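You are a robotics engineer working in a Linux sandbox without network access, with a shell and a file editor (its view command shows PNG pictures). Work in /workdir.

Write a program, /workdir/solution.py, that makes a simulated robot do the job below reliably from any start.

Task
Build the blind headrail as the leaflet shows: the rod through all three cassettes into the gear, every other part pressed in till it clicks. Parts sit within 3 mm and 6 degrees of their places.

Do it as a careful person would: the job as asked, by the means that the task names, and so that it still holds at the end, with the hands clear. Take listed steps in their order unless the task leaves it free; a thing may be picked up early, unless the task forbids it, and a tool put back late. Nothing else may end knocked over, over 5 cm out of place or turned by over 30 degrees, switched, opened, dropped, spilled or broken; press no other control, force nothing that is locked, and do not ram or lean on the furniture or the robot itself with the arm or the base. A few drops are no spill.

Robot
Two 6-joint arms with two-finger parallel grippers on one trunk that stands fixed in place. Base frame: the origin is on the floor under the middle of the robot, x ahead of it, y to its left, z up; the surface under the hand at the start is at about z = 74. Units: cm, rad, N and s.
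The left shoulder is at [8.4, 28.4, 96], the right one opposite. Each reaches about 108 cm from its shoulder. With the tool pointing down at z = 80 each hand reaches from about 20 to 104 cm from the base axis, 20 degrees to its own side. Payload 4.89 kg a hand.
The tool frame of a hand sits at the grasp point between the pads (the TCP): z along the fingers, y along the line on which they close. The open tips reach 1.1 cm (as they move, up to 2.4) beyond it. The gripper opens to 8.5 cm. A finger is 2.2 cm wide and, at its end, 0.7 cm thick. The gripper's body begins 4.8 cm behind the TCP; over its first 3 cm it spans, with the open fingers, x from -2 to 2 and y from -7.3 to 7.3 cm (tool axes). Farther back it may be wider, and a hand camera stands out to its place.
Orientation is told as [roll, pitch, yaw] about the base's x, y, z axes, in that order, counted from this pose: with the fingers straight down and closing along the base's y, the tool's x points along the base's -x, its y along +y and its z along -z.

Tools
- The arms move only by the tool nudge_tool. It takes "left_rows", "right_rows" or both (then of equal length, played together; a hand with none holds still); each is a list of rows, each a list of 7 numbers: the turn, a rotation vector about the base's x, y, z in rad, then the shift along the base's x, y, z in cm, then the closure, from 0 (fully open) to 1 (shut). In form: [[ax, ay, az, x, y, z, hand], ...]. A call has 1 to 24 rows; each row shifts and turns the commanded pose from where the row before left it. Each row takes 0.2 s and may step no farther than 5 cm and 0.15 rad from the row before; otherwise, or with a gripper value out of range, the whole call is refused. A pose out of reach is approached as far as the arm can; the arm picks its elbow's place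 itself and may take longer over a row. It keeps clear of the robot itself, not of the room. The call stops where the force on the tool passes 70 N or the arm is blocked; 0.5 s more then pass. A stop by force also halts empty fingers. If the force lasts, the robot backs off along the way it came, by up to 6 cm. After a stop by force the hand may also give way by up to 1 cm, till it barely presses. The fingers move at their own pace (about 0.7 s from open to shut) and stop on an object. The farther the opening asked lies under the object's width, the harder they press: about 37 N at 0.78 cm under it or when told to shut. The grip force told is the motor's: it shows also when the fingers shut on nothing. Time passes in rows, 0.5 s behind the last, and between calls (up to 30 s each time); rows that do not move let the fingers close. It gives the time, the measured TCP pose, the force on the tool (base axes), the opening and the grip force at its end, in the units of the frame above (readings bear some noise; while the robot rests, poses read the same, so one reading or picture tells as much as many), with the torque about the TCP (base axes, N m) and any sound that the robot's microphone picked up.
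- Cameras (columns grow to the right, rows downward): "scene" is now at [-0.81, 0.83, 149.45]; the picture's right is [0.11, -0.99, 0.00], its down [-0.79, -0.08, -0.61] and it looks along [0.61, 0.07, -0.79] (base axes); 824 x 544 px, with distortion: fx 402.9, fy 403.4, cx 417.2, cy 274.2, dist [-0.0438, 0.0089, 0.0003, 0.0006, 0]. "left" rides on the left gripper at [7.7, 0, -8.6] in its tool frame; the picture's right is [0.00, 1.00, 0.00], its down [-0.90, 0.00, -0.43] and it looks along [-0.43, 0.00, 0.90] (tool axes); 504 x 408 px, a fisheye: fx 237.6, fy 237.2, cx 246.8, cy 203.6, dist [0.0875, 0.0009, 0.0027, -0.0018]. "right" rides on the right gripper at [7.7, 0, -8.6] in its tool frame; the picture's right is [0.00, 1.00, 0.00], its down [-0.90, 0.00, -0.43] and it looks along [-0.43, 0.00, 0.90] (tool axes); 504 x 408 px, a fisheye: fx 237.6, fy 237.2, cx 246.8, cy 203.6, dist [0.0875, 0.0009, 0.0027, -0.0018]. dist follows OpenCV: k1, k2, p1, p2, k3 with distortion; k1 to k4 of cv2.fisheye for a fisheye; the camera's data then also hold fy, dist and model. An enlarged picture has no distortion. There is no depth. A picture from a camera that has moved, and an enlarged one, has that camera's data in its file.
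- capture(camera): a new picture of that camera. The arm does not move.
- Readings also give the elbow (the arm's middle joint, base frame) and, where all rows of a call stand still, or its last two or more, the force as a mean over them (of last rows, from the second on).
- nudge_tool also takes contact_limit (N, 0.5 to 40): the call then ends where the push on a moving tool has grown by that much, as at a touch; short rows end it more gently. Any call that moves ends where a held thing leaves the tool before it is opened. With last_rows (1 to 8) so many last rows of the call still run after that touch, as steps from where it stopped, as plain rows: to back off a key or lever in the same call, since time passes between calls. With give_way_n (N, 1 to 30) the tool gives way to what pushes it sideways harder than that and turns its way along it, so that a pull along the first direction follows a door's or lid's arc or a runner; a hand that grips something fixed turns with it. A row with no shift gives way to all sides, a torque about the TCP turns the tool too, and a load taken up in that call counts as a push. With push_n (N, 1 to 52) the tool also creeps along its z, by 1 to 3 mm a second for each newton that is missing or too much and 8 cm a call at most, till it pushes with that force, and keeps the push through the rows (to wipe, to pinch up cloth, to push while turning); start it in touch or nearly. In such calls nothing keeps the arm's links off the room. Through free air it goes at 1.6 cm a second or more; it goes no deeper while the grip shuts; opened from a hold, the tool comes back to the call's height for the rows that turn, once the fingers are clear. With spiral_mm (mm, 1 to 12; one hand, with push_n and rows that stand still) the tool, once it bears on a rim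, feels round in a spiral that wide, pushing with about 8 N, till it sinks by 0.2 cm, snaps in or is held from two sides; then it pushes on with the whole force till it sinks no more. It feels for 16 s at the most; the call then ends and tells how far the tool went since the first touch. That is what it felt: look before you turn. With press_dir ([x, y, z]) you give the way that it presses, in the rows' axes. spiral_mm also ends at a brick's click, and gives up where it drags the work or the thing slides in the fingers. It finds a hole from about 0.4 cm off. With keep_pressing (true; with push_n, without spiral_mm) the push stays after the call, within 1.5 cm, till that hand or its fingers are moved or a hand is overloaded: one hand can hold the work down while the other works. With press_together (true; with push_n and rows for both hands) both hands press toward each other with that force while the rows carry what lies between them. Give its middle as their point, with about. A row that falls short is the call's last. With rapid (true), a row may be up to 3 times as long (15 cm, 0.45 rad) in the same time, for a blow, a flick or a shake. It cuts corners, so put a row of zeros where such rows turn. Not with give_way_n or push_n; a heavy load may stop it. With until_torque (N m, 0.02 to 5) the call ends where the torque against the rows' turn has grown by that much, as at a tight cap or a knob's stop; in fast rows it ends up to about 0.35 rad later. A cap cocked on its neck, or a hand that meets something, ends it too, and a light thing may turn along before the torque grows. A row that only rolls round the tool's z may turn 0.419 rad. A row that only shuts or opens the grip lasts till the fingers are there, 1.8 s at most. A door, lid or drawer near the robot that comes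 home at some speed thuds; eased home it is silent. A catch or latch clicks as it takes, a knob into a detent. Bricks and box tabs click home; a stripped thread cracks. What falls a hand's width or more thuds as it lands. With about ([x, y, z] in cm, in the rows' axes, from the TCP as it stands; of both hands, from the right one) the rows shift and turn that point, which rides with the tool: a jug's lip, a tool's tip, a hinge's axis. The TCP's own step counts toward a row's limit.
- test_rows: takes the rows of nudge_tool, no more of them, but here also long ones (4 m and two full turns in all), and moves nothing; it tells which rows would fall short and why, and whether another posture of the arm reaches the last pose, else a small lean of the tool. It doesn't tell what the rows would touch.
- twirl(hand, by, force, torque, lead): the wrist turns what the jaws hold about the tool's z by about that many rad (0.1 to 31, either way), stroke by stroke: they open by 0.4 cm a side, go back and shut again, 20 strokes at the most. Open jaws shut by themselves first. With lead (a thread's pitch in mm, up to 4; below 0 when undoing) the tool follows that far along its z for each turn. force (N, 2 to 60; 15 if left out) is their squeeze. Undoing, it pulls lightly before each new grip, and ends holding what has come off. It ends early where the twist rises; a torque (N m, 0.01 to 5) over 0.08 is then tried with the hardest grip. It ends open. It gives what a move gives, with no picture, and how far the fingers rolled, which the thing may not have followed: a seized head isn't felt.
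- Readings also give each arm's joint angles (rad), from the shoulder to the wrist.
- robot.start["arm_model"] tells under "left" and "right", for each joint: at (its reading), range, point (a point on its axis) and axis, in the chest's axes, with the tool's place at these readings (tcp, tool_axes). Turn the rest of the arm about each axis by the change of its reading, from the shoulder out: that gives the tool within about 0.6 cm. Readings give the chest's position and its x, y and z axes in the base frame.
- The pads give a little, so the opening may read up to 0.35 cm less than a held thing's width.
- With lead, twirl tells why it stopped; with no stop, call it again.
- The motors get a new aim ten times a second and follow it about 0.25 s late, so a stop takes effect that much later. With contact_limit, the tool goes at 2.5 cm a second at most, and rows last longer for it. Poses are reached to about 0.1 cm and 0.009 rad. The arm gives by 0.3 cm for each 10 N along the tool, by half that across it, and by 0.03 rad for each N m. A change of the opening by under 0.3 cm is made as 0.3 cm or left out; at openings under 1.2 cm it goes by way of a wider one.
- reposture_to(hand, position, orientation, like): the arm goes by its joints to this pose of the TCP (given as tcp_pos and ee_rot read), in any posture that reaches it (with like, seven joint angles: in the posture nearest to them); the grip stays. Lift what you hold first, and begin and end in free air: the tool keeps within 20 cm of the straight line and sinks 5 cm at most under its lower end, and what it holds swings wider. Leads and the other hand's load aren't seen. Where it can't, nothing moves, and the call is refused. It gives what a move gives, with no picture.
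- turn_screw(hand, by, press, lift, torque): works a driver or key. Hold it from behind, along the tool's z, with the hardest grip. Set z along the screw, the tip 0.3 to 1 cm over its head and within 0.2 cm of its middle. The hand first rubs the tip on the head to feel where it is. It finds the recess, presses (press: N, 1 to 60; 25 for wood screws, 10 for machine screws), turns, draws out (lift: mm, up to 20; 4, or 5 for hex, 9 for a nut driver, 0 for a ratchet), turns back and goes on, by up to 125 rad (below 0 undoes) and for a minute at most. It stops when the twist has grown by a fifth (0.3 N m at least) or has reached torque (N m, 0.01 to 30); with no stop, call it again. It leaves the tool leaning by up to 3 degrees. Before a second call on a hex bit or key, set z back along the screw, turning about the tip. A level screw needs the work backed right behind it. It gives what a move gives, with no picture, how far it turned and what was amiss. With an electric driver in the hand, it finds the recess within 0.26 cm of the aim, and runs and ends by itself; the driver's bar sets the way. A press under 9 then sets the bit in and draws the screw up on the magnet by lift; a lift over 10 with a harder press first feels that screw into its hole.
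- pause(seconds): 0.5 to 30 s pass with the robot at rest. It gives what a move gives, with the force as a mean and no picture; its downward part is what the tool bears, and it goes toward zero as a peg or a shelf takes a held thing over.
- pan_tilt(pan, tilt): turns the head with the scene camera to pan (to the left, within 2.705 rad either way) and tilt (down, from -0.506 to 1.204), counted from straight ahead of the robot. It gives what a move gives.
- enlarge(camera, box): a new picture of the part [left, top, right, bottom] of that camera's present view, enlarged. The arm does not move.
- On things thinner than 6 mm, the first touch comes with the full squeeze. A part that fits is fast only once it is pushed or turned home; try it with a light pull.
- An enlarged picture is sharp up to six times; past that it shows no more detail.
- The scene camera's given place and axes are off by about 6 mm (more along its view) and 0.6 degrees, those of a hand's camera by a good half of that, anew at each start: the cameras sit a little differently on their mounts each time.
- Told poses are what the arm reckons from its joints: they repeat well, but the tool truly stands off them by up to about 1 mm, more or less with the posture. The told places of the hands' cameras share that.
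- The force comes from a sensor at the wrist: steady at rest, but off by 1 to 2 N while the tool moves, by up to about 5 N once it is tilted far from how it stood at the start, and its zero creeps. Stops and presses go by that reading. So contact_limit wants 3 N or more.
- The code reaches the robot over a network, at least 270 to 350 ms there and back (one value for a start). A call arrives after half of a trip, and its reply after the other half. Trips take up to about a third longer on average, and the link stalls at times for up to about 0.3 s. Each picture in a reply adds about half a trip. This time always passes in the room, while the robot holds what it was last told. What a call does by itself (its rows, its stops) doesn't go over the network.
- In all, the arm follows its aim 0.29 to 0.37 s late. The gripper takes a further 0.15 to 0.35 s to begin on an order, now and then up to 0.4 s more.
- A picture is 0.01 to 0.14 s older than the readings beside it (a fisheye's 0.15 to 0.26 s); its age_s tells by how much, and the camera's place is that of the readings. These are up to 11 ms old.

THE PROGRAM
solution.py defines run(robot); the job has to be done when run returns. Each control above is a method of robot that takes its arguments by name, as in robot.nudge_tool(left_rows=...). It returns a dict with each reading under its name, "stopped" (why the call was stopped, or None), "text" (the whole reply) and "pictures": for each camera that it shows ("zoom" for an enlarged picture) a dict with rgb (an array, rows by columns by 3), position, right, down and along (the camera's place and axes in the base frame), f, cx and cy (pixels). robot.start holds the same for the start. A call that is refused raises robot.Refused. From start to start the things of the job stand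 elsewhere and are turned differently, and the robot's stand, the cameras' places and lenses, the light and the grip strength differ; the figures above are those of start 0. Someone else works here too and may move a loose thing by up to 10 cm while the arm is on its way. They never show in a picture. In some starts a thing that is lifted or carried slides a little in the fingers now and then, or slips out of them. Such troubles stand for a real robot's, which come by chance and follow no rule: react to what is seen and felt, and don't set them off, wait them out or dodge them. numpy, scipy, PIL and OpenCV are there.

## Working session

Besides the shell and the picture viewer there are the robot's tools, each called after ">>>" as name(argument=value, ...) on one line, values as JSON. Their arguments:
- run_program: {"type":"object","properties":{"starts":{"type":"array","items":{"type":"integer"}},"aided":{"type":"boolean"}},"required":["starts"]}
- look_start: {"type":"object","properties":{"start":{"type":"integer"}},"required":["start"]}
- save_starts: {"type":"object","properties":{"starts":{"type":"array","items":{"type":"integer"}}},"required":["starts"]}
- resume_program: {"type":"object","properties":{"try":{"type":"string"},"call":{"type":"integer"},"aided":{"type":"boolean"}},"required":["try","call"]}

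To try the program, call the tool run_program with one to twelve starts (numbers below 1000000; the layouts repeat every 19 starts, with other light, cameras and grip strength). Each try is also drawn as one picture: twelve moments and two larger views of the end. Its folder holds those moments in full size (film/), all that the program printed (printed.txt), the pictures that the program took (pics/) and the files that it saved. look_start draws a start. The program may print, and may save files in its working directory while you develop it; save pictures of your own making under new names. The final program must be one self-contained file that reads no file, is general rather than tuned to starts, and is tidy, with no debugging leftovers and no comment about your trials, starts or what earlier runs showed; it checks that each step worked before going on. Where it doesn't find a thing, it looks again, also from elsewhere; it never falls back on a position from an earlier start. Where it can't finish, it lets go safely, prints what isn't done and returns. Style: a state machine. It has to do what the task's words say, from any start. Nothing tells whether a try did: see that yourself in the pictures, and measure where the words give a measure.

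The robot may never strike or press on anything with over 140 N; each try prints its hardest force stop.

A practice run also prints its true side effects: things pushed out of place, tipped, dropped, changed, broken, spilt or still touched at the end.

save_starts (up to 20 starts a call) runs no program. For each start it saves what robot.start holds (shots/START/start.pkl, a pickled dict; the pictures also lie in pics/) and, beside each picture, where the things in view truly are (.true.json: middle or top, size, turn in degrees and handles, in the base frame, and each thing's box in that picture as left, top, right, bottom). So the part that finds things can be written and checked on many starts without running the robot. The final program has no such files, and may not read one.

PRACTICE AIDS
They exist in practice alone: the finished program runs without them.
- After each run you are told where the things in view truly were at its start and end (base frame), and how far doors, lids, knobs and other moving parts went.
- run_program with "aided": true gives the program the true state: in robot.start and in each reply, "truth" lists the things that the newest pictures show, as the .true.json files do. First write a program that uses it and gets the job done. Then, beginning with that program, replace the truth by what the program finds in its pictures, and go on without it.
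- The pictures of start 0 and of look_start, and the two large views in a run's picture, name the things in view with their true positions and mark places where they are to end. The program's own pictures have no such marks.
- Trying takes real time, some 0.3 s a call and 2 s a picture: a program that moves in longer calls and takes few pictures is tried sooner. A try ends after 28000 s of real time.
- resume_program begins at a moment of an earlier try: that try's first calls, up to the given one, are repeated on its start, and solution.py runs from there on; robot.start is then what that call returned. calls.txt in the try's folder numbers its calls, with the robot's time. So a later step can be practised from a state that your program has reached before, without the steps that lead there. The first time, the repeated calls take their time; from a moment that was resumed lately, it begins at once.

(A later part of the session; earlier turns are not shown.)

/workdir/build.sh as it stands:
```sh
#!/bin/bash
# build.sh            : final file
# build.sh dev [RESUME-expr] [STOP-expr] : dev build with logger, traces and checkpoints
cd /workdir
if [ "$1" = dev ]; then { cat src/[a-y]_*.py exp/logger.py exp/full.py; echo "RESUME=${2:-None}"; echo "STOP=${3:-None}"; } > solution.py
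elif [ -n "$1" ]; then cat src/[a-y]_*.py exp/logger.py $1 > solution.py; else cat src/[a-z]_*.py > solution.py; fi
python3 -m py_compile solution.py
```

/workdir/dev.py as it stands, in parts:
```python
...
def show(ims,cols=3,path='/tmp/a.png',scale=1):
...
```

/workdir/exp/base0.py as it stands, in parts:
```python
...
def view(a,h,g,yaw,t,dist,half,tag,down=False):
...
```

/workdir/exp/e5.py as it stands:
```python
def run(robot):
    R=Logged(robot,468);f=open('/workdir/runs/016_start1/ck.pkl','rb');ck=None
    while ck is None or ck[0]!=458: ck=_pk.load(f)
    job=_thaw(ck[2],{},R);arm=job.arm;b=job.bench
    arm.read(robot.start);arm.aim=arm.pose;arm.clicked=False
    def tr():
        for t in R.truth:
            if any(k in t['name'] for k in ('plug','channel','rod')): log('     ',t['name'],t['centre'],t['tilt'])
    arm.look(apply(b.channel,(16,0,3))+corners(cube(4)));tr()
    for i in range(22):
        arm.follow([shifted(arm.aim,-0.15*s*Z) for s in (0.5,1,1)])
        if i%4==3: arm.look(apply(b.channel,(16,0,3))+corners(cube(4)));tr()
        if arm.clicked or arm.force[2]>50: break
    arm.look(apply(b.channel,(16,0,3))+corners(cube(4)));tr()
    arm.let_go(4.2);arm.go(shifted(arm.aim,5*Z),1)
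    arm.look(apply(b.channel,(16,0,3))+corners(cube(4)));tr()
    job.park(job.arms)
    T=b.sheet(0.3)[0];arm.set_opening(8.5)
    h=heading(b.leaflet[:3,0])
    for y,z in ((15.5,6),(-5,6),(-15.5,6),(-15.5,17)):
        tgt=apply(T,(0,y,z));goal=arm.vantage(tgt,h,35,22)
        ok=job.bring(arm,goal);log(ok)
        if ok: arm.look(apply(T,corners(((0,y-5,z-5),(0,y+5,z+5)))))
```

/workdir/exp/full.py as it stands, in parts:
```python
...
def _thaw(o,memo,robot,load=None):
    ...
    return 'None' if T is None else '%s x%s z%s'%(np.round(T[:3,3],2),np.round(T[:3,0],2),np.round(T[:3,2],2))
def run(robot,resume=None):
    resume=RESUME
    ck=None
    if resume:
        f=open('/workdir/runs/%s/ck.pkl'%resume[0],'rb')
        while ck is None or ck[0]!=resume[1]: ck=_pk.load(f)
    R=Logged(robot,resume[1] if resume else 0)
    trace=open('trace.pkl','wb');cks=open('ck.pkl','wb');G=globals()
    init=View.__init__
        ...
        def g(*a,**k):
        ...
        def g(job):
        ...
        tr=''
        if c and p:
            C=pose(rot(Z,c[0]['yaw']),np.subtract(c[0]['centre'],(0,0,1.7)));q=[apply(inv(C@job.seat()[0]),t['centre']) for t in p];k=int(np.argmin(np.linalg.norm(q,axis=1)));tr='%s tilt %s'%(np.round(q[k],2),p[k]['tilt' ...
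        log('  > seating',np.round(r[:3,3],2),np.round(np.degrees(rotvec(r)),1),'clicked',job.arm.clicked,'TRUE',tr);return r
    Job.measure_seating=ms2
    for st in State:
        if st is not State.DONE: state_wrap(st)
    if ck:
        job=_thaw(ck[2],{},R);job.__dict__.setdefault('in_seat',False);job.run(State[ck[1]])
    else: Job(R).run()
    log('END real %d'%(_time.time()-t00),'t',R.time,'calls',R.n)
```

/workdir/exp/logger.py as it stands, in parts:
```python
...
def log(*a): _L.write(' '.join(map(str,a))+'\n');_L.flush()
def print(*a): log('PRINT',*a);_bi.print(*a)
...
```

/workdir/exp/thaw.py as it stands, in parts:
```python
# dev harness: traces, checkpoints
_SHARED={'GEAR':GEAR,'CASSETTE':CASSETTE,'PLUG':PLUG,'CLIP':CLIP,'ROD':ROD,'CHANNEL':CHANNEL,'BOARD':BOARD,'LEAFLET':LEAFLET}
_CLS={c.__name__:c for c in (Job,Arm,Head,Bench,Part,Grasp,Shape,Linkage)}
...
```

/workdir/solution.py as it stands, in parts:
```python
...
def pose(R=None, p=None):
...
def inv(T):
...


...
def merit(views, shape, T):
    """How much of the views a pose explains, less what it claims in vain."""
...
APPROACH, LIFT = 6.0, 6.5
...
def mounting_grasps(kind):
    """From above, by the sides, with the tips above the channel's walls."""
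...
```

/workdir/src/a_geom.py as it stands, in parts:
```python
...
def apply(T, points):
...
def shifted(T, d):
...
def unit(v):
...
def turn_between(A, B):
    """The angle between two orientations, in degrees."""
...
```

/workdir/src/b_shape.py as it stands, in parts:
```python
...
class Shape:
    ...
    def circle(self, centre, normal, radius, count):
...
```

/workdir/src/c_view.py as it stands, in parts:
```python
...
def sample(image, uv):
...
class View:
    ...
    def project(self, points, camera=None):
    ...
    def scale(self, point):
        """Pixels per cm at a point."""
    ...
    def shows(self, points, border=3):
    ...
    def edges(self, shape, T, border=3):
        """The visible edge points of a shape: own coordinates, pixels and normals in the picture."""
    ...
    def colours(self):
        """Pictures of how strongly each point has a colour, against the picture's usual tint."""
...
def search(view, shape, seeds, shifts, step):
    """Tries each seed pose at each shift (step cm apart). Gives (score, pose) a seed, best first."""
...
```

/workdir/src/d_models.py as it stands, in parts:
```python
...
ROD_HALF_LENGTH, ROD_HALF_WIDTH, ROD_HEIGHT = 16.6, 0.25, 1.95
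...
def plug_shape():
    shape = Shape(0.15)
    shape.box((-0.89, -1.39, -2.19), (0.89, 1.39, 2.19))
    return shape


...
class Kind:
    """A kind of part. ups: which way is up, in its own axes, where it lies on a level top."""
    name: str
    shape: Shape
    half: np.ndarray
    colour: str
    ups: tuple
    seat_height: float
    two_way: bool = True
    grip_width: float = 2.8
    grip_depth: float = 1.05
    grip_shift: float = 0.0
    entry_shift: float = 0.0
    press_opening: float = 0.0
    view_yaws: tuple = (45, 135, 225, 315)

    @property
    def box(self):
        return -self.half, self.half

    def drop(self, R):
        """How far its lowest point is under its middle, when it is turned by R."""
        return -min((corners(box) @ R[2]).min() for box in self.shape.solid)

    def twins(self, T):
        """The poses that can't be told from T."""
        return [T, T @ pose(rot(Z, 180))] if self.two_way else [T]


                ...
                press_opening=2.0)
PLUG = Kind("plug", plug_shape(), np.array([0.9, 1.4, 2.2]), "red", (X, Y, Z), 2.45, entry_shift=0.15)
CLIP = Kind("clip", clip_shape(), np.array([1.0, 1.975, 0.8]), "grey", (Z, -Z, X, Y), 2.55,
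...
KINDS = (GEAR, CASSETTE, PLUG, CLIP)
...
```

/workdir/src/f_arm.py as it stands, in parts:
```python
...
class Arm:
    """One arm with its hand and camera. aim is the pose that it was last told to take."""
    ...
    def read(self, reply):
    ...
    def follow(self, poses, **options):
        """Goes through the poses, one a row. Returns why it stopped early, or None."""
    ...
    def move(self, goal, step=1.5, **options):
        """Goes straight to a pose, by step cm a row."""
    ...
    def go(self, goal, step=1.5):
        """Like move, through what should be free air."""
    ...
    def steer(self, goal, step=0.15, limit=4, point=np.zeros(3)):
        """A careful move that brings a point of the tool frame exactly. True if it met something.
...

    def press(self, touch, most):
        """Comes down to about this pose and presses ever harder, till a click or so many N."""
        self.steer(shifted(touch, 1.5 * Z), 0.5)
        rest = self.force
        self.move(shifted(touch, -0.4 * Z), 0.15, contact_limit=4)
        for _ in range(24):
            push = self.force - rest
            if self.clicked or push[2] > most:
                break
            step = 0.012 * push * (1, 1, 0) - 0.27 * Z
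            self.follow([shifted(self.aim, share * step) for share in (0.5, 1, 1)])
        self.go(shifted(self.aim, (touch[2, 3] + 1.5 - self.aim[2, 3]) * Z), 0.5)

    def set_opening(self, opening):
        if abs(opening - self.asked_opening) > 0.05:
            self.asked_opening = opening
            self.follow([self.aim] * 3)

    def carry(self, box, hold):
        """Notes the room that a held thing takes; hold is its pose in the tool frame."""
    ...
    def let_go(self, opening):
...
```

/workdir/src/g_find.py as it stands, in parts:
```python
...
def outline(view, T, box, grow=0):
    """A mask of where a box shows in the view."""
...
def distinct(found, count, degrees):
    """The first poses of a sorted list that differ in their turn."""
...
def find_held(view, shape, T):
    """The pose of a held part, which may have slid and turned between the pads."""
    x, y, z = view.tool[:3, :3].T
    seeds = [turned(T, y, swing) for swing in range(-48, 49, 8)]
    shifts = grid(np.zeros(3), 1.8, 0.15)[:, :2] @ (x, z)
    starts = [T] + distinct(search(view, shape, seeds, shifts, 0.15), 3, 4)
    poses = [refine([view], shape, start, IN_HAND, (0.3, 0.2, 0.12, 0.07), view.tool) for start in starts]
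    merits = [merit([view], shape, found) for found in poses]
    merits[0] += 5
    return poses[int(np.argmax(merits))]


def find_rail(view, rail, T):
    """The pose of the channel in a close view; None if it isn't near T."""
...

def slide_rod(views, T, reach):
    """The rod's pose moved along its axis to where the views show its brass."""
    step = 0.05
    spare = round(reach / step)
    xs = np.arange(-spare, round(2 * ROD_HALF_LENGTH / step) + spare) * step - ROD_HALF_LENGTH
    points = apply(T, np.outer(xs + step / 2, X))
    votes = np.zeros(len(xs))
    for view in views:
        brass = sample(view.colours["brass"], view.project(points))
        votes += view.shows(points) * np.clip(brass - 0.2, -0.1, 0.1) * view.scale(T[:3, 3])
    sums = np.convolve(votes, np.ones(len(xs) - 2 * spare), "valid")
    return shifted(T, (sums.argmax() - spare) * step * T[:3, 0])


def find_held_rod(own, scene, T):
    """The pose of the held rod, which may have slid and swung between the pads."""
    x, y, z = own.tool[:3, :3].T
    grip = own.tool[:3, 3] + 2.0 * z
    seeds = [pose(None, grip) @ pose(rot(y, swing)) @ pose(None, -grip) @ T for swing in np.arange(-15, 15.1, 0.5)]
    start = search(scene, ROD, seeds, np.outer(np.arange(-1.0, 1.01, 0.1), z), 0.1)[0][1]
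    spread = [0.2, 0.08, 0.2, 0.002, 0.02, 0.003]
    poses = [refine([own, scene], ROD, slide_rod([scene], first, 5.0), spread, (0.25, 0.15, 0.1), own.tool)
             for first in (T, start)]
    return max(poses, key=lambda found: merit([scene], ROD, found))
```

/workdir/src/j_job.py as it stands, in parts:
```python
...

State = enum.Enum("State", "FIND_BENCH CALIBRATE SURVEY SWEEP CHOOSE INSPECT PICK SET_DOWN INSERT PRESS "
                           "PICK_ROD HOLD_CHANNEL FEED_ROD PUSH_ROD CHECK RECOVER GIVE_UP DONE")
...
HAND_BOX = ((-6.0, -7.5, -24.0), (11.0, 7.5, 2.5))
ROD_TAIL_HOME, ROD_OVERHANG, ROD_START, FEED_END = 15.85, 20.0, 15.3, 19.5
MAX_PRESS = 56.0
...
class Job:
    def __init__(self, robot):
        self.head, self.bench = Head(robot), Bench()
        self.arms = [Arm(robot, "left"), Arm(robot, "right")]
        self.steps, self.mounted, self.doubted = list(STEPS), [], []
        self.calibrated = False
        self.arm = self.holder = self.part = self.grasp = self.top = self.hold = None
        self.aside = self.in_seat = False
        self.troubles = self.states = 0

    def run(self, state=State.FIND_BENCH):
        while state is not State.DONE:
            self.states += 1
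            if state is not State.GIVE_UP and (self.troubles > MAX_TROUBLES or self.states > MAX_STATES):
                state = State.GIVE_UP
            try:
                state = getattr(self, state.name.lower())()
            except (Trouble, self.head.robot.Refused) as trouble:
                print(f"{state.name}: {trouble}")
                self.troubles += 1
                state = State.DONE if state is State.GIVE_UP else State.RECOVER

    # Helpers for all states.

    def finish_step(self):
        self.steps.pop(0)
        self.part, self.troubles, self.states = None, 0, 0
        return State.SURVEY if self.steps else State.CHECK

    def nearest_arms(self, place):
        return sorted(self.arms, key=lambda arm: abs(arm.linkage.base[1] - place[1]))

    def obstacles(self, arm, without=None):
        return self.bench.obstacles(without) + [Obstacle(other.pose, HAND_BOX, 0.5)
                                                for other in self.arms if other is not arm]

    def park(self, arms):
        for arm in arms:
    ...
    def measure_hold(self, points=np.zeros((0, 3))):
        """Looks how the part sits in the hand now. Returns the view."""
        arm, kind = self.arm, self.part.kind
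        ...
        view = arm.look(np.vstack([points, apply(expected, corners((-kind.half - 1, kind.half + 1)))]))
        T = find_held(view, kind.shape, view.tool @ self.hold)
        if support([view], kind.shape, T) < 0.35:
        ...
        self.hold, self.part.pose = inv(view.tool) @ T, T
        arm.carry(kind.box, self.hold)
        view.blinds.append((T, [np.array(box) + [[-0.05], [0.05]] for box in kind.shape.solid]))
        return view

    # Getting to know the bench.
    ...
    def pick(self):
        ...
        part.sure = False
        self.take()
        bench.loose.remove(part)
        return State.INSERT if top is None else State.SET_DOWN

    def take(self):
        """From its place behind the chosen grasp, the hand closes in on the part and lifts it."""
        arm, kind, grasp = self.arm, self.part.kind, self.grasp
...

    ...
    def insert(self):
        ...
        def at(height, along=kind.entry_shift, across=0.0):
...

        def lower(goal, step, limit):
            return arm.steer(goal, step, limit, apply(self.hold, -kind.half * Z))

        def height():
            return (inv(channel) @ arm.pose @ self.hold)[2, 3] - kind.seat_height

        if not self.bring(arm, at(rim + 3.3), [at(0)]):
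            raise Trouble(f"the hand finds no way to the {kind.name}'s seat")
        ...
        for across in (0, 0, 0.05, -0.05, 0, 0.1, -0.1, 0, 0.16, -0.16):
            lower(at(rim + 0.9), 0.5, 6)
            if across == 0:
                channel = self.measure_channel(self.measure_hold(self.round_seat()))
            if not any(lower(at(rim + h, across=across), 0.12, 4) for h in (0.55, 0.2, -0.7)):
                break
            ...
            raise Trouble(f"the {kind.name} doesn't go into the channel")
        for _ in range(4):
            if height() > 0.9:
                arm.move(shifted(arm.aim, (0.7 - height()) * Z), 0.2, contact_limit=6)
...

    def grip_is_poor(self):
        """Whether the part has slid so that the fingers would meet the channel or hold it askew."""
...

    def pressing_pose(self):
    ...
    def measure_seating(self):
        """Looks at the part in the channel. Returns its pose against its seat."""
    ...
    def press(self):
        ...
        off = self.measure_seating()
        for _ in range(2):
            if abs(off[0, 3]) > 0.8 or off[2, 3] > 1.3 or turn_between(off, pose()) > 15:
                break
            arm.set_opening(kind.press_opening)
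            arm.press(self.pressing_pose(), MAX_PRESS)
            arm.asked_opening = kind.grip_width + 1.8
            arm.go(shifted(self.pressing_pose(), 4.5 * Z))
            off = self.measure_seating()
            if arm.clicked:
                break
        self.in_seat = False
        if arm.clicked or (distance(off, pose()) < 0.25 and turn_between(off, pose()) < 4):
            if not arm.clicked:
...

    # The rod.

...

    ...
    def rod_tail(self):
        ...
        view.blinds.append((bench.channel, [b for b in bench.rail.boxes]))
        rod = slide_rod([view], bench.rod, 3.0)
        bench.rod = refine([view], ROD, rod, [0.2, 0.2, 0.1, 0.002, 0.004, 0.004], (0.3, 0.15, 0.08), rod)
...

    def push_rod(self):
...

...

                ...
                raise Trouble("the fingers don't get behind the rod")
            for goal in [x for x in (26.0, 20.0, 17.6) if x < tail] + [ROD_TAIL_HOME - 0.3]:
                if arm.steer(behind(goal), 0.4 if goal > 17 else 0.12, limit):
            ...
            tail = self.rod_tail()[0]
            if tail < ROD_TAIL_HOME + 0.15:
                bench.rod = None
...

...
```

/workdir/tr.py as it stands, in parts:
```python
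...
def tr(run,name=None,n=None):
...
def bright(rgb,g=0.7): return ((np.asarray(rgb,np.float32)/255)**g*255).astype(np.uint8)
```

View /tmp/a.png

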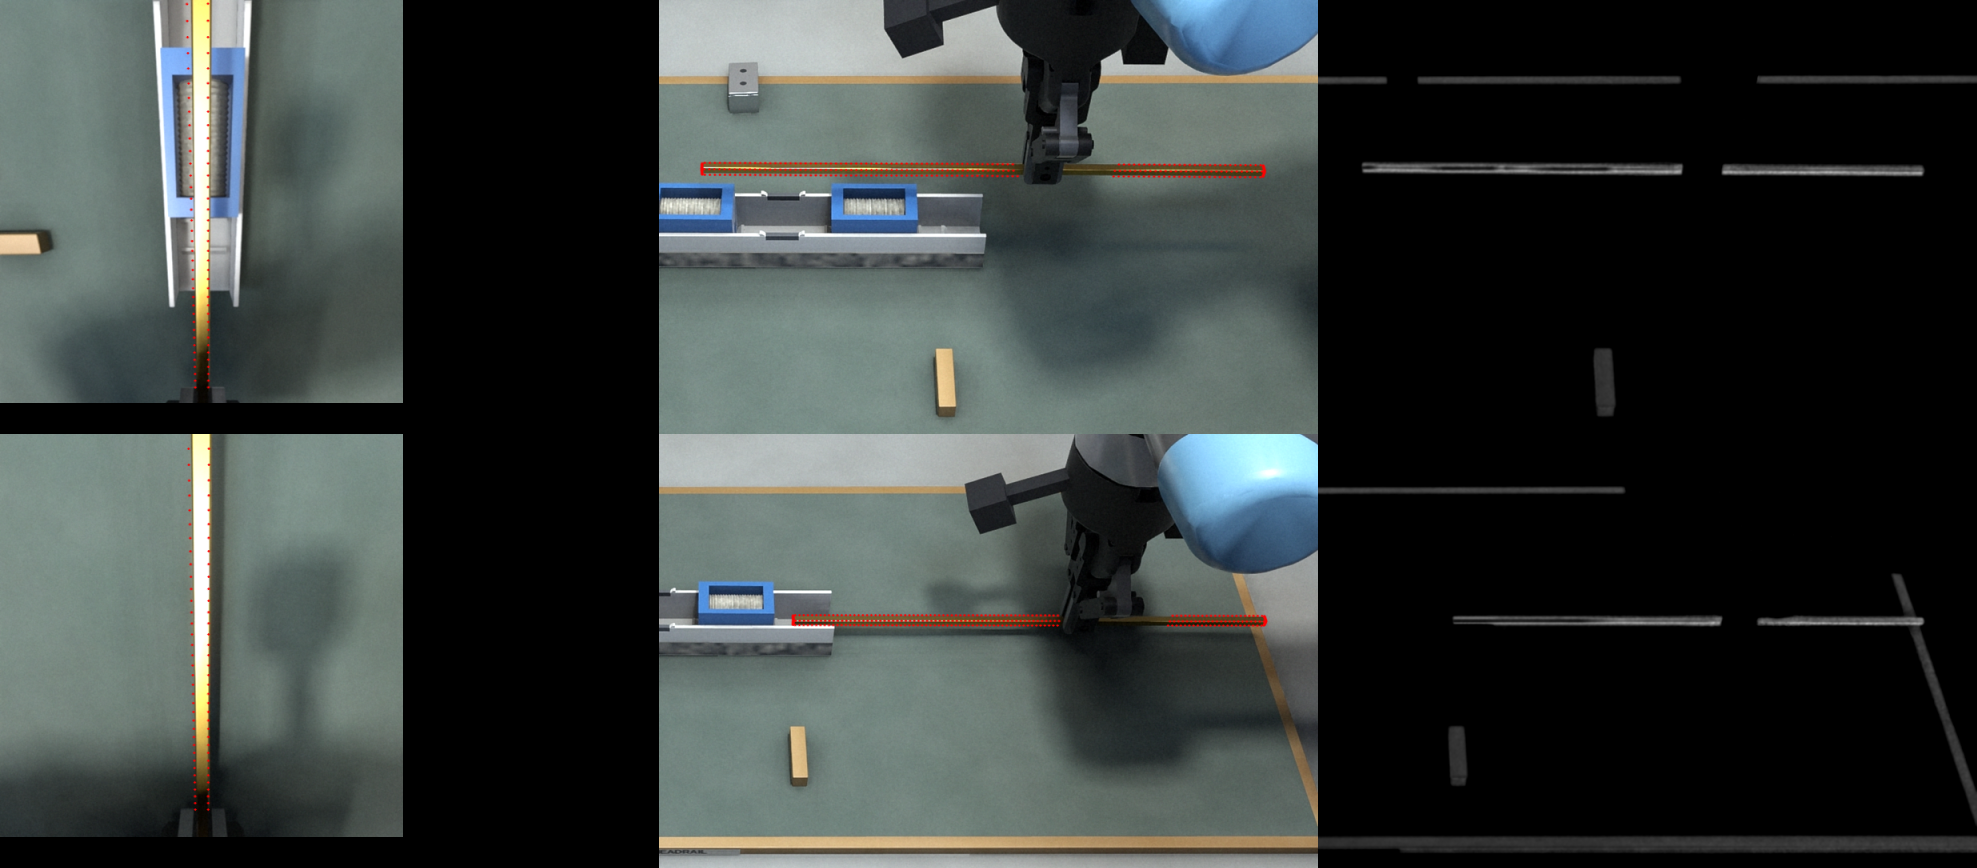

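```bash
cd /workdir; cat src/b_shape.py | sed -n 1,76p; python3 - <<'E'
exec(open('tr.py').read())
ims=[]
for k,nm,(v,s,T),r,t in tr('016_start1','find_held'):
    if s is PLUG.shape and len(ims)<6:
        uv=v.project(r[:3,3]).astype(int);h=int(3*v.scale(r[:3,3]))
        def crop(i): return cv2.resize(cv2.getRectSubPix(i,(2*h,2*h),tuple(map(float,uv))),(600,600),interpolation=cv2.INTER_CUBIC)
        im=crop(bright(v.rgb,0.55));z=600/(2*h)
        for u in v.edges(s,r)[1]: cv2.circle(im,tuple(int(16*c) for c in ((u-uv)*z+299.5)),20,(0,255,0),-1,cv2.LINE_AA,4)
        ims.append(im);print(k)
show(ims,3)
E
```

```text
# ----------------------------------------------------------------------------------------------
# Shapes: solid boxes, and points along the edges and marks that a camera can see.
# ----------------------------------------------------------------------------------------------

class Shape:
    """Each edge point has a tangent, the normals of its two faces and a rounding radius."""

    def __init__(self, spacing=0.2):
        self.spacing = spacing
        self.solid, self.boxes = [], []
        self.samples = np.zeros((0, 13))

    def add(self, points, tangents, face_a, face_b, radius=0.0):
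        n = len(points)
        columns = [np.broadcast_to(c, (n, 3)) for c in (points, tangents, face_a, face_b)]
        self.samples = np.vstack([self.samples, np.hstack(columns + [np.full((n, 1), radius)])])

    def line(self, a, b, face_a, face_b=None, radius=0.0):
        a, b = np.array(a, float), np.array(b, float)
        n = max(1, round(np.linalg.norm(b - a) / self.spacing))
        points = a + (np.arange(n)[:, None] + 0.5) / n * (b - a)
        self.add(points, unit(b - a), face_a, face_a if face_b is None else face_b, radius)

    def box(self, low, high, radius=0.0, edges=True):
        self.solid.append((low, high))
        self.boxes.append((np.add(low, radius), np.subtract(high, radius)))
        span = np.array(self.boxes[-1])
        for along in range(3 if edges else 0):
            j, k = (along + 1) % 3, (along + 2) % 3
            for side_j, side_k in itertools.product((0, 1), repeat=2):
                a, b = span.copy()
                a[j] = b[j] = span[side_j, j]
                a[k] = b[k] = span[side_k, k]
                self.line(a, b, np.eye(3)[j] * (2 * side_j - 1), np.eye(3)[k] * (2 * side_k - 1),
                          radius)

    def circle(self, centre, normal, radius, count):
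        u = np.roll(normal, 1)
        v = np.cross(normal, u)
        t = np.linspace(0, 2 * np.pi, count, False)[:, None]
        self.add(centre + radius * (np.cos(t) * u + np.sin(t) * v),
                 np.cos(t) * v - np.sin(t) * u, normal, normal)

    def rectangle(self, centre, normal, half_u, half_v):
        ring = [np.add(centre, a * np.array(half_u) + b * np.array(half_v))
                for a, b in ((1, 1), (1, -1), (-1, -1), (-1, 1))]
        for a, b in zip(ring, ring[1:] + ring[:1]):
            self.line(a, b, normal)

    def joined(self, other, offset):
        """This shape with another one fixed to it."""
        shape = Shape(self.spacing)
        shape.samples = np.vstack([self.samples, other.samples + np.pad(offset, (0, 10))])
        shape.boxes = self.boxes + [np.add(box, offset) for box in other.boxes]
        return shape

    def crosswise(self):
        """Only those edges that tell the shape's place along its x."""
        shape = Shape(self.spacing)
        shape.samples, shape.boxes = self.samples[np.abs(self.samples[:, 3]) < 0.7], self.boxes
        return shape

    def seen_from(self, eye):
        """The edge points and tangents that show from a point in the shape's frame."""
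        points, tangents, face_a, face_b, radius = np.split(self.samples, [3, 6, 9, 12], axis=1)
        sight = unit(eye - points)
        a, b = (sight * face_a).sum(1), (sight * face_b).sum(1)
        shows = np.where(radius[:, 0] > 0, a * b < 0, np.maximum(a, b) > 0.12)
        shows &= np.abs((sight * tangents).sum(1)) < 0.97
        outward = unit(np.cross(tangents, sight))
        outward *= np.sign((outward * (face_a + face_b)).sum(1, keepdims=True))
        points = (points + radius * outward)[shows]
        free = ~hidden_by(eye, points, self.boxes)
        return points[free], tangents[shows][free]
Traceback (most recent call last):
  File "<stdin>", line 10, in <module>
  File "<string>", line 15, in show
ValueError: max() iterable argument is empty
```

View /tmp/a.png

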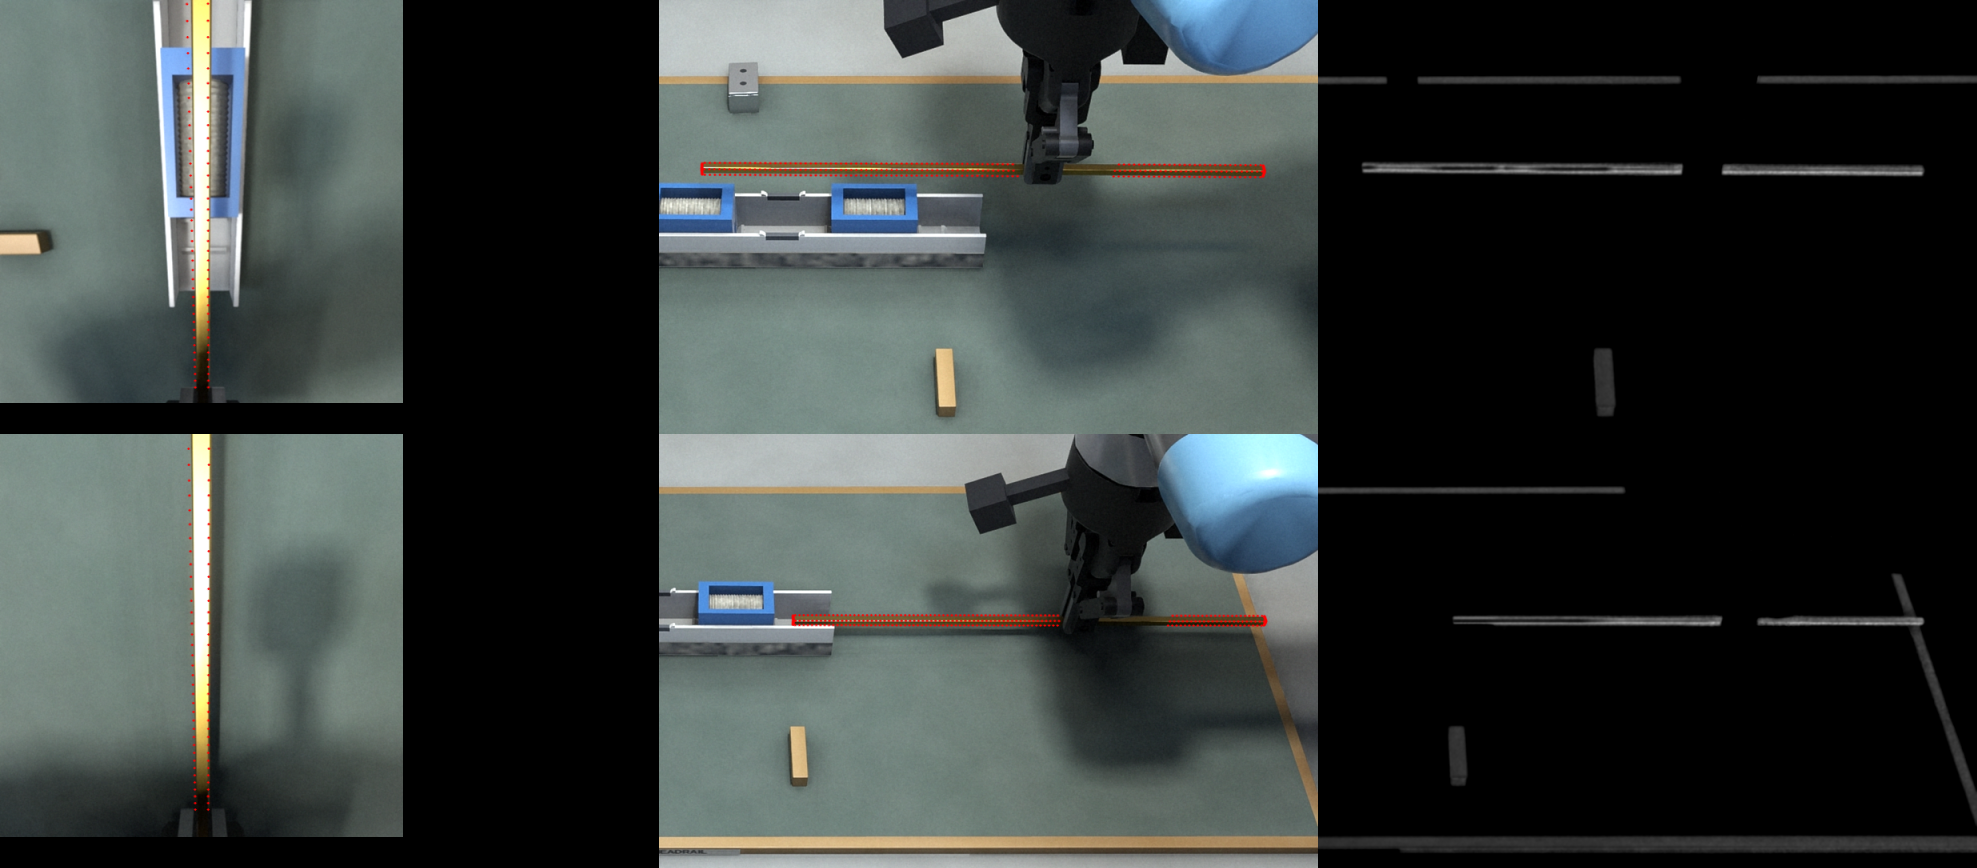

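```bash
cd /workdir; sed -i "s/'LEAFLET':LEAFLET}/'LEAFLET':LEAFLET,**{k.name:k.shape for k in KINDS}}/" exp/full.py exp/thaw.py; cat >> tr.py <<'E'
def zoomed(v,s,poses,size=600,half=3.,g=.55):
    uv=v.project(poses[0][:3,3]).astype(int);h=int(half*v.scale(poses[0][:3,3]));z=size/(2*h)
    im=cv2.resize(cv2.getRectSubPix(bright(v.rgb,g),(2*h,2*h),tuple(map(float,uv))),(size,size),interpolation=cv2.INTER_CUBIC)
    for T,c in zip(poses,((0,255,0),(255,255,0),(0,255,255))):
        for u in v.edges(s,T)[1]: cv2.circle(im,tuple(int(16*c) for c in ((u-uv)*z+size/2-.5)),18,c,-1,cv2.LINE_AA,4)
    return im
def kind_of(s): return min(KINDS,key=lambda k:abs(np.subtract(k.shape.solid[0],s.solid[0])).sum())
E
python3 - <<'E'
exec(open('tr.py').read())
ims=[]
for k,nm,(v,s,T),r,t in tr('016_start1','find_held'):
    if kind_of(s) is PLUG and len(ims)<6: ims.append(zoomed(v,s,[r]));print(k)
show(ims,3)
E
```

```text
445
462
464
478
486
488
```

View /tmp/a.png

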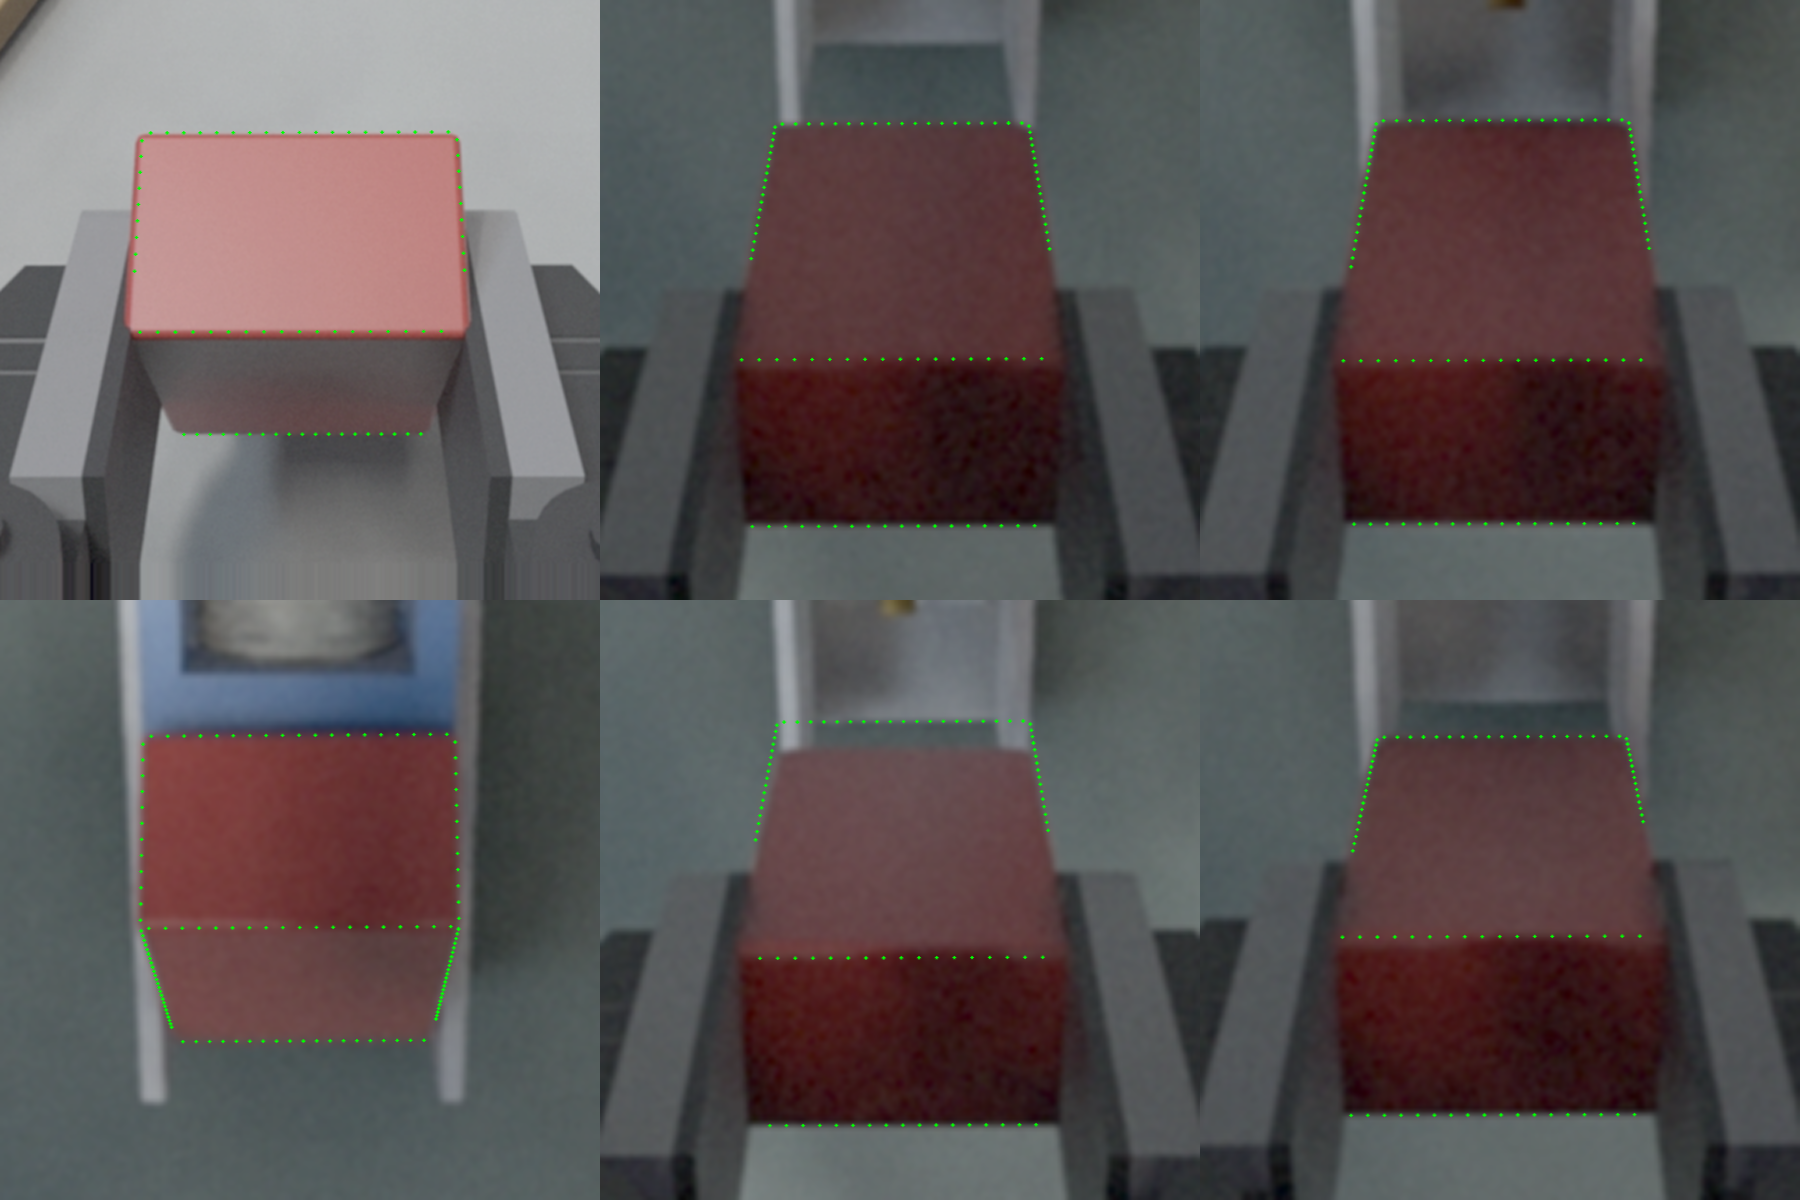

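```bash
cd /workdir; python3 - <<'E'
import re
def sub(f,a,b,n=1):
    s=open(f).read();assert s.count(a)>=1,(f,a);open(f,'w').write(s.replace(a,b) if n==0 else s.replace(a,b,n))
sub('src/d_models.py',"shape.box((-0.89, -1.39, -2.19), (0.89, 1.39, 2.19))","shape.box((-0.87, -1.365, -2.17), (0.87, 1.365, 2.17))")
sub('src/g_find.py',"for swing in range(-48, 49, 8)]","for swing in range(-48, 49, 4)]")
sub('src/g_find.py',"distinct(search(view, shape, seeds, shifts, 0.15), 3, 4)","distinct(search(view, shape, seeds, shifts, 0.15), 5, 3)")
sub('src/g_find.py',"merits[0] += 5","merits[0] += 3")
s=open('src/g_find.py').read()
a=s.index('def slide_rod');b=s.index('def find_held_rod')
s=s[:a]+'''def slide_rod(view, T, reach):
    """The rod's pose moved along its axis to where the view shows its brass and its edges."""
    step = 0.05
    spare = round(reach / step)
    xs = (np.arange(-spare, round(2 * ROD_HALF_LENGTH / step) + spare) + 0.5) * step - ROD_HALF_LENGTH
    points = apply(T, np.outer(xs, X))
    side = unit(np.cross(T[:3, 0], view.eye - T[:3, 3]))
    uv = view.project(points + np.linspace(-0.55, 0.55, 23)[:, None, None] * side)
    brass = np.sort(sample(view.colours["brass"], uv[5:-5]), axis=0)[-3]
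    brightness = np.log(sample(view.smooth, uv).mean(2) + 8)
    glare = brightness[9:-9].max(0) - np.maximum(brightness[0], brightness[-1])
    votes = view.shows(points) * np.clip(np.maximum(brass - 0.2, glare - 0.5), -0.1, 0.1)
    sums = np.convolve(votes, np.ones(len(xs) - 2 * spare), "valid")
    shifts = np.arange(-spare, spare + 1)
    return shifted(T, shifts[(sums - 0.01 * np.abs(shifts)).argmax()] * step * T[:3, 0])


'''+s[b:]
s=s.replace("slide_rod([scene], first, 5.0)","slide_rod(scene, first, 5.0)")
open('src/g_find.py','w').write(s)
sub('src/j_job.py',"slide_rod([view], bench.rod, 3.0)","slide_rod(view, bench.rod, 3.0)")
E
python3 - <<'E'
exec(open('/workdir/tr.py').read())
import time
def true(t,name,T): return min((x['centre'] for x in t if name in x['name']),key=lambda c:np.linalg.norm(c-T[:3,3]))
for run in ('014_start1','016_start1'):
  for k,nm,(v,s,T),r,t in tr(run,'find_held'):
    kd=kind_of(s);t0=time.time();R=find_held(v,kd.shape,T)
    print(k,kd.name,'old',r[:3,3]-true(t,kd.name,r),'new',R[:3,3]-true(t,kd.name,r),'%.1f %.1f'%(turn_between(r,T),turn_between(R,T)),'%.2f'%(time.time()-t0))
for k,nm,(own,scene,T),r,t in tr('016_start1','find_held_rod'):
    for d in (0,2,-2): print(k,find_held_rod(own,scene,shifted(T,d*T[:3,0]))[:3,3]-true(t,'rod',T))
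for k,nm,(V,T,re),r,t in tr('016_start1','slide_rod'):
    for d in (0,1,-1): print(k,slide_rod(V[0],shifted(T,d*T[:3,0]),7)[:3,3]-true(t,'rod',T))
E
```

```text
115 gear old [-0.08  -0.017 -0.084] new [-0.08  -0.017 -0.084] 0.1 0.1 0.09
130 gear old [-0.047  0.038 -0.21 ] new [-0.047  0.038 -0.21 ] 0.8 0.8 0.08
132 gear old [-0.041 -0.007 -0.145] new [-0.041 -0.007 -0.145] 0.6 0.6 0.08
179 cassette old [-0.081 -0.159 -0.067] new [-0.081 -0.159 -0.067] 2.3 2.3 0.09
194 cassette old [-0.049 -0.116 -0.015] new [-0.049 -0.116 -0.015] 0.2 0.2 0.10
196 cassette old [-0.074 -0.025  0.025] new [-0.074 -0.025  0.025] 0.1 0.1 0.09
245 cassette old [-0.113 -0.102 -0.022] new [-0.113 -0.102 -0.022] 2.0 2.0 0.09
260 cassette old [ 0.005 -0.086 -0.002] new [ 0.005 -0.086 -0.002] 0.7 0.7 0.10
262 cassette old [-0.057 -0.021 -0.066] new [-0.064 -0.052 -0.04 ] 0.2 0.1 0.09
265 cassette old [-0.041 -0.01  -0.043] new [-0.041 -0.01  -0.043] 0.1 0.1 0.09
272 cassette old [-0.01   0.014 -0.081] new [-0.004  0.034 -0.105] 0.1 0.2 0.09
279 cassette old [ 0.001  0.031 -0.099] new [ 0.001  0.031 -0.099] 0.1 0.1 0.09
194 cassette old [-0.025 -0.042  0.045] new [-0.025 -0.042  0.045] 0.2 0.2 0.09
196 cassette old [-0.033 -0.061  0.03 ] new [-0.033 -0.061  0.03 ] 0.1 0.1 0.10
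204 cassette old [-0.066 -0.027 -0.014] new [-0.066 -0.027 -0.014] 0.4 0.4 0.11
218 cassette old [-0.079 -0.134 -0.012] new [-0.079 -0.134 -0.012] 2.2 2.2 0.10
246 cassette old [-0.075 -0.112 -0.042] new [-0.075 -0.112 -0.042] 1.5 1.5 0.08
261 cassette old [-0.075 -0.066  0.03 ] new [-0.075 -0.066  0.03 ] 0.3 0.3 0.10
263 cassette old [ 0.002 -0.078  0.009] new [ 0.002 -0.078  0.009] 0.3 0.3 0.10
271 cassette old [-0.027 -0.077 -0.014] new [-0.027 -0.077 -0.014] 0.3 0.3 0.11
283 cassette old [-0.018  0.026 -0.038] new [-0.018  0.026 -0.038] 0.4 0.4 0.10
318 cassette old [-0.076  0.062  0.062] new [-0.076  0.062  0.062] 0.2 0.2 0.09
336 cassette old [-0.007  0.065 -0.014] new [-0.007  0.065 -0.014] 0.3 0.3 0.09
338 cassette old [0.032 0.087 0.033] new [0.032 0.087 0.033] 0.2 0.2 0.09
346 cassette old [-0.023 -0.021 -0.031] new [-0.023 -0.021 -0.031] 0.8 0.8 0.10
355 cassette old [-0.04   0.054 -0.044] new [-0.04   0.054 -0.044] 0.6 0.6 0.10
445 plug old [-0.04   0.126 -0.282] new [-0.04   0.051 -0.054] 0.8 0.7 0.08
462 plug old [ 0.03  -0.027 -0.239] new [ 0.033  0.116 -0.034] 0.3 0.6 0.08
464 plug old [-0.033 -0.169 -0.277] new [-0.029 -0.03  -0.073] 0.8 0.6 0.08
478 plug old [-0.003 -0.059 -0.288] new [0.001 0.071 0.056] 38.0 37.9 0.10
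486 plug old [ 0.038  0.049 -0.216] new [ 0.055  0.149 -0.072] 0.8 0.8 0.08
488 plug old [ 0.039 -0.11  -0.233] new [ 0.042  0.025 -0.042] 5.2 5.3 0.08
502 plug old [-0.056 -0.017 -0.151] new [-0.053  0.073  0.164] 38.9 38.7 0.09
384 [-0.069 -0.089  0.008]
384 [-0.069 -0.089  0.008]
384 [-0.069 -0.089  0.008]
389 [-0.058 -0.049 -0.147]
389 [-0.058 -0.049 -0.147]
389 [-0.058 -0.049 -0.147]
399 [ 0.007  0.09  -0.013]
399 [ 0.007  0.09  -0.013]
399 [ 0.007  0.09  -0.013]
411 [ 0.088 -0.031  0.047]
411 [ 0.088 -0.031  0.047]
411 [ 0.088 -0.031  0.047]
```

```bash
cd /workdir; cat > ed.py <<'E'
def sub(f,a,b,n=1):
    f='/workdir/src/'+f;s=open(f).read();assert s.count(a)>=1,(f,a);assert n==0 or s.count(a)==1,('many',a);open(f,'w').write(s.replace(a,b))
def block(f,start,end,new):
    f='/workdir/src/'+f;s=open(f).read();assert s.count(start)==1,start;a=s.index(start);b=s.index(end,a+1) if end else len(s);open(f,'w').write(s[:a]+new+s[b:])
E
python3 - <<'E'
exec(open('/workdir/ed.py').read())
sub('g_find.py','''    merits = [merit([view], shape, found) for found in poses]
''','''    merits = [merit([view], shape, found) for found in poses]
    if shape is PLUG.shape:
        red = view.colours["red"] > 0.15
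        masks = [outline(view, found, PLUG.box) for found in poses]
        merits = [m + 200 * (red & mask).sum() / max((red | mask).sum(), 1) for m, mask in zip(merits, masks)]
''')
block('f_arm.py','    def press(self, touch, most):','    def set_opening','''    def press(self, lowest, most):
        """Comes down to a touch and presses ever harder: till a click, so many N or this height."""
        rest = self.force
        self.move(shifted(self.aim, (lowest - self.aim[2, 3]) * Z), 0.15, contact_limit=5)
        for _ in range(30):
            push = self.force - rest
            if self.clicked or push[2] > most or self.pose[2, 3] < lowest:
                break
            step = 0.012 * push * (1, 1, 0) - 0.25 * Z
            self.follow([shifted(self.aim, share * step) for share in (0.5, 1, 1)])
        self.move(shifted(self.aim, (self.pose - self.aim)[2, 3] * Z), 0.5)

''')
sub('d_models.py','''    entry_shift: float = 0.0
''','''    entry_shift: float = 0.0
    tight: bool = False
''')
sub('d_models.py','2.45, entry_shift=0.15)','2.45, entry_shift=0.08, tight=True)')
sub('j_job.py','INSERT PRESS "','INSERT LOWER PRESS REGRIP "')
sub('j_job.py','''        def height():
            return (inv(channel) @ arm.pose @ self.hold)[2, 3] - kind.seat_height

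''','')
block('j_job.py','''        for _ in range(4):
            if height() > 0.9:''','    def grip_is_poor','''        return State.LOWER

    def lower(self):
        """Takes the held part down to its seat and lets go. A tight one is pushed in while it is held."""
        arm, kind, channel = self.arm, self.part.kind, self.bench.channel

        def height():
            return (inv(channel) @ arm.pose @ self.hold)[2, 3] - kind.seat_height

        if kind.tight:
            arm.press(arm.pose[2, 3] - height() - 0.35, MAX_PRESS)
        else:
            for _ in range(4):
                if height() > 0.9:
                    arm.move(shifted(arm.aim, (0.7 - height()) * Z), 0.2, contact_limit=6)
            if kind.entry_shift:
                arm.move(shifted(arm.aim, -0.9 * kind.entry_shift * channel[:3, 0] - 0.1 * Z), 0.12, contact_limit=4)
            for _ in range(3):
                arm.move(shifted(arm.aim, -(height() + 0.3) * Z), 0.1, contact_limit=6)
                if height() < 0.4:
                    break
        self.part.pose, self.in_seat = arm.pose @ self.hold, True
        arm.let_go(arm.opening + 1.2)
        arm.go(shifted(arm.aim, 5.5 * Z), 1.0)
        return State.PRESS

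''')
sub('j_job.py','def lower(goal, step, limit):','def descend(goal, step, limit):')
sub('j_job.py','            lower(at(rim + 0.9), 0.5, 6)','            descend(at(rim + 0.9), 0.5, 6)')
sub('j_job.py','any(lower(at(rim + h','any(descend(at(rim + h')
block('j_job.py','''        for _ in range(2):
            if abs(off[0, 3]) > 0.8''','''        self.in_seat = False
        if arm.clicked''','''        for _ in range(2):
            if arm.clicked or abs(off[0, 3]) > 0.8 or off[2, 3] > 1.9 or turn_between(off, pose()) > 15:
                break
            touch = self.pressing_pose()
            arm.set_opening(kind.press_opening)
            arm.steer(shifted(touch, (off[2, 3] + 1.2) * Z), 0.5)
            arm.press(touch[2, 3] - 0.4, MAX_PRESS)
            arm.go(shifted(arm.aim, 1.5 * Z), 0.5)
            arm.asked_opening = kind.grip_width + 1.8
            arm.go(shifted(touch, 4.5 * Z))
            off = self.measure_seating()
''')
block('j_job.py','''        self.troubles += 1
        self.grasp = min(''','    # The rod.','''        self.troubles += 1
        return State.REGRIP

    def regrip(self):
        """Grips a part that doesn't sit. A tight one is stood upright where it is, any other lifted out."""
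        arm, part, kind = self.arm, self.part, self.part.kind
        self.grasp = min(mounting_grasps(kind)[:2], key=lambda g: turn_between(part.pose @ g.tool, arm.pose))
        arm.set_opening(self.grasp.opening)
        self.take()
        if not kind.tight:
            arm.go(shifted(arm.aim, LIFT * Z), 1.0)
            return State.INSERT
        seat = max(kind.twins(self.bench.channel @ self.seat()[0]), key=lambda T: T[:3, 0] @ part.pose[:3, 0])
        foot = apply(part.pose, -kind.half * Z) - apply(seat, -kind.half * Z)
        arm.go(shifted(seat, foot * Z) @ inv(self.hold), 0.4)
        return State.LOWER

''')
sub('j_job.py','''        arm.carry(kind.box, self.hold)
        arm.go(shifted(arm.aim, LIFT * Z), 1.0)

''','''        arm.carry(kind.box, self.hold)

''')
sub('j_job.py','closes in on the part and lifts it.','closes in on the part and grips it.')
sub('j_job.py','''        self.take()
        bench.loose.remove(part)
''','''        self.take()
        bench.loose.remove(part)
        arm.go(shifted(arm.aim, LIFT * Z), 1.0)
''')
sub('j_job.py','= 15.85, 20.0','= 15.65, 20.0')
sub('j_job.py','[ROD_TAIL_HOME - 0.3]','[ROD_TAIL_HOME - 0.08]')
sub('j_job.py','tail < ROD_TAIL_HOME + 0.15','tail < ROD_TAIL_HOME + 0.25')
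E
python3 - <<'E'
f='/workdir/exp/full.py';s=open(f).read()
s=s.replace("job=_thaw(ck[2],{},R);job.__dict__.setdefault('in_seat',False);","job=_thaw(ck[2],{},R);")
s=s.replace("    if ck:\n        job=","    if PATCH: PATCH()\n    if ck:\n        job=")
s=s.replace("def run(robot,resume=None):","PATCH=None\ndef run(robot,resume=None):")
open(f,'w').write(s)
E
./build.sh dev "('016_start1',458)" "lambda job,st: job.troubles>2"
cat >> solution.py <<'E'
def PATCH():
    p=Arm.press;n=[0]
    def q(s,lowest,most):
        n[0]+=1;return p(s,lowest,11.5 if n[0]==1 else most)
    Arm.press=q
E
```

```text
(no output)
```

>>> resume_program(try="016_start1", call=458, aided=true)

```text
start 1: the program ran to its end; ended at 1269 s after 200 calls; force stops 0; side effects: none; picture: runs/019_start1/film.png
truly, at the start (base frame, cm): drive rod middle [45.8, 5.0, 76.3], turned -90.0 degrees; winder gear middle [50.3, 41.7, 76.5], turned 94.0 degrees; cord cassette middle [43.3, -33.8, 76.3], turned -97.0 degrees; cord cassette middle [56.8, -27.4, 76.3], turned 68.0 degrees; cord cassette middle [67.8, -4.0, 76.3], turned 11.0 degrees; end plug middle [83.7, -27.4, 74.9], turned 13.0 degrees; mounting clip middle [69.9, 5.6, 75.2], turned -87.0 degrees; mounting clip middle [42.6, 23.3, 75.7], turned 14.0 degrees; headrail channel middle [56.3, 8.0, 76.6], turned -90.0 degrees; headrail work board middle [55.3, 2.0, 75.0], turned -90.0 degrees
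truly, at the end (base frame, cm): drive rod middle [56.3, 9.1, 76.8], turned -91.0 degrees; winder gear middle [56.5, 25.8, 77.5], turned -91.0 degrees; cord cassette middle [56.2, -3.1, 77.3], turned 89.0 degrees; cord cassette middle [56.3, 8.1, 77.3], turned -91.0 degrees; cord cassette middle [56.4, 19.3, 77.3], turned 89.0 degrees; end plug middle [56.1, -8.9, 77.4], turned 89.0 degrees; mounting clip middle [56.4, 13.7, 77.5], turned 90.0 degrees; mounting clip middle [56.2, 2.5, 77.5], turned 89.0 degrees
Clicked in, but not seen in the last picture: a cassette.
Clicked in, but not seen in the last picture: a cassette.
Clicked in, but not seen in the last picture: a cassette.
The headrail is built.
```

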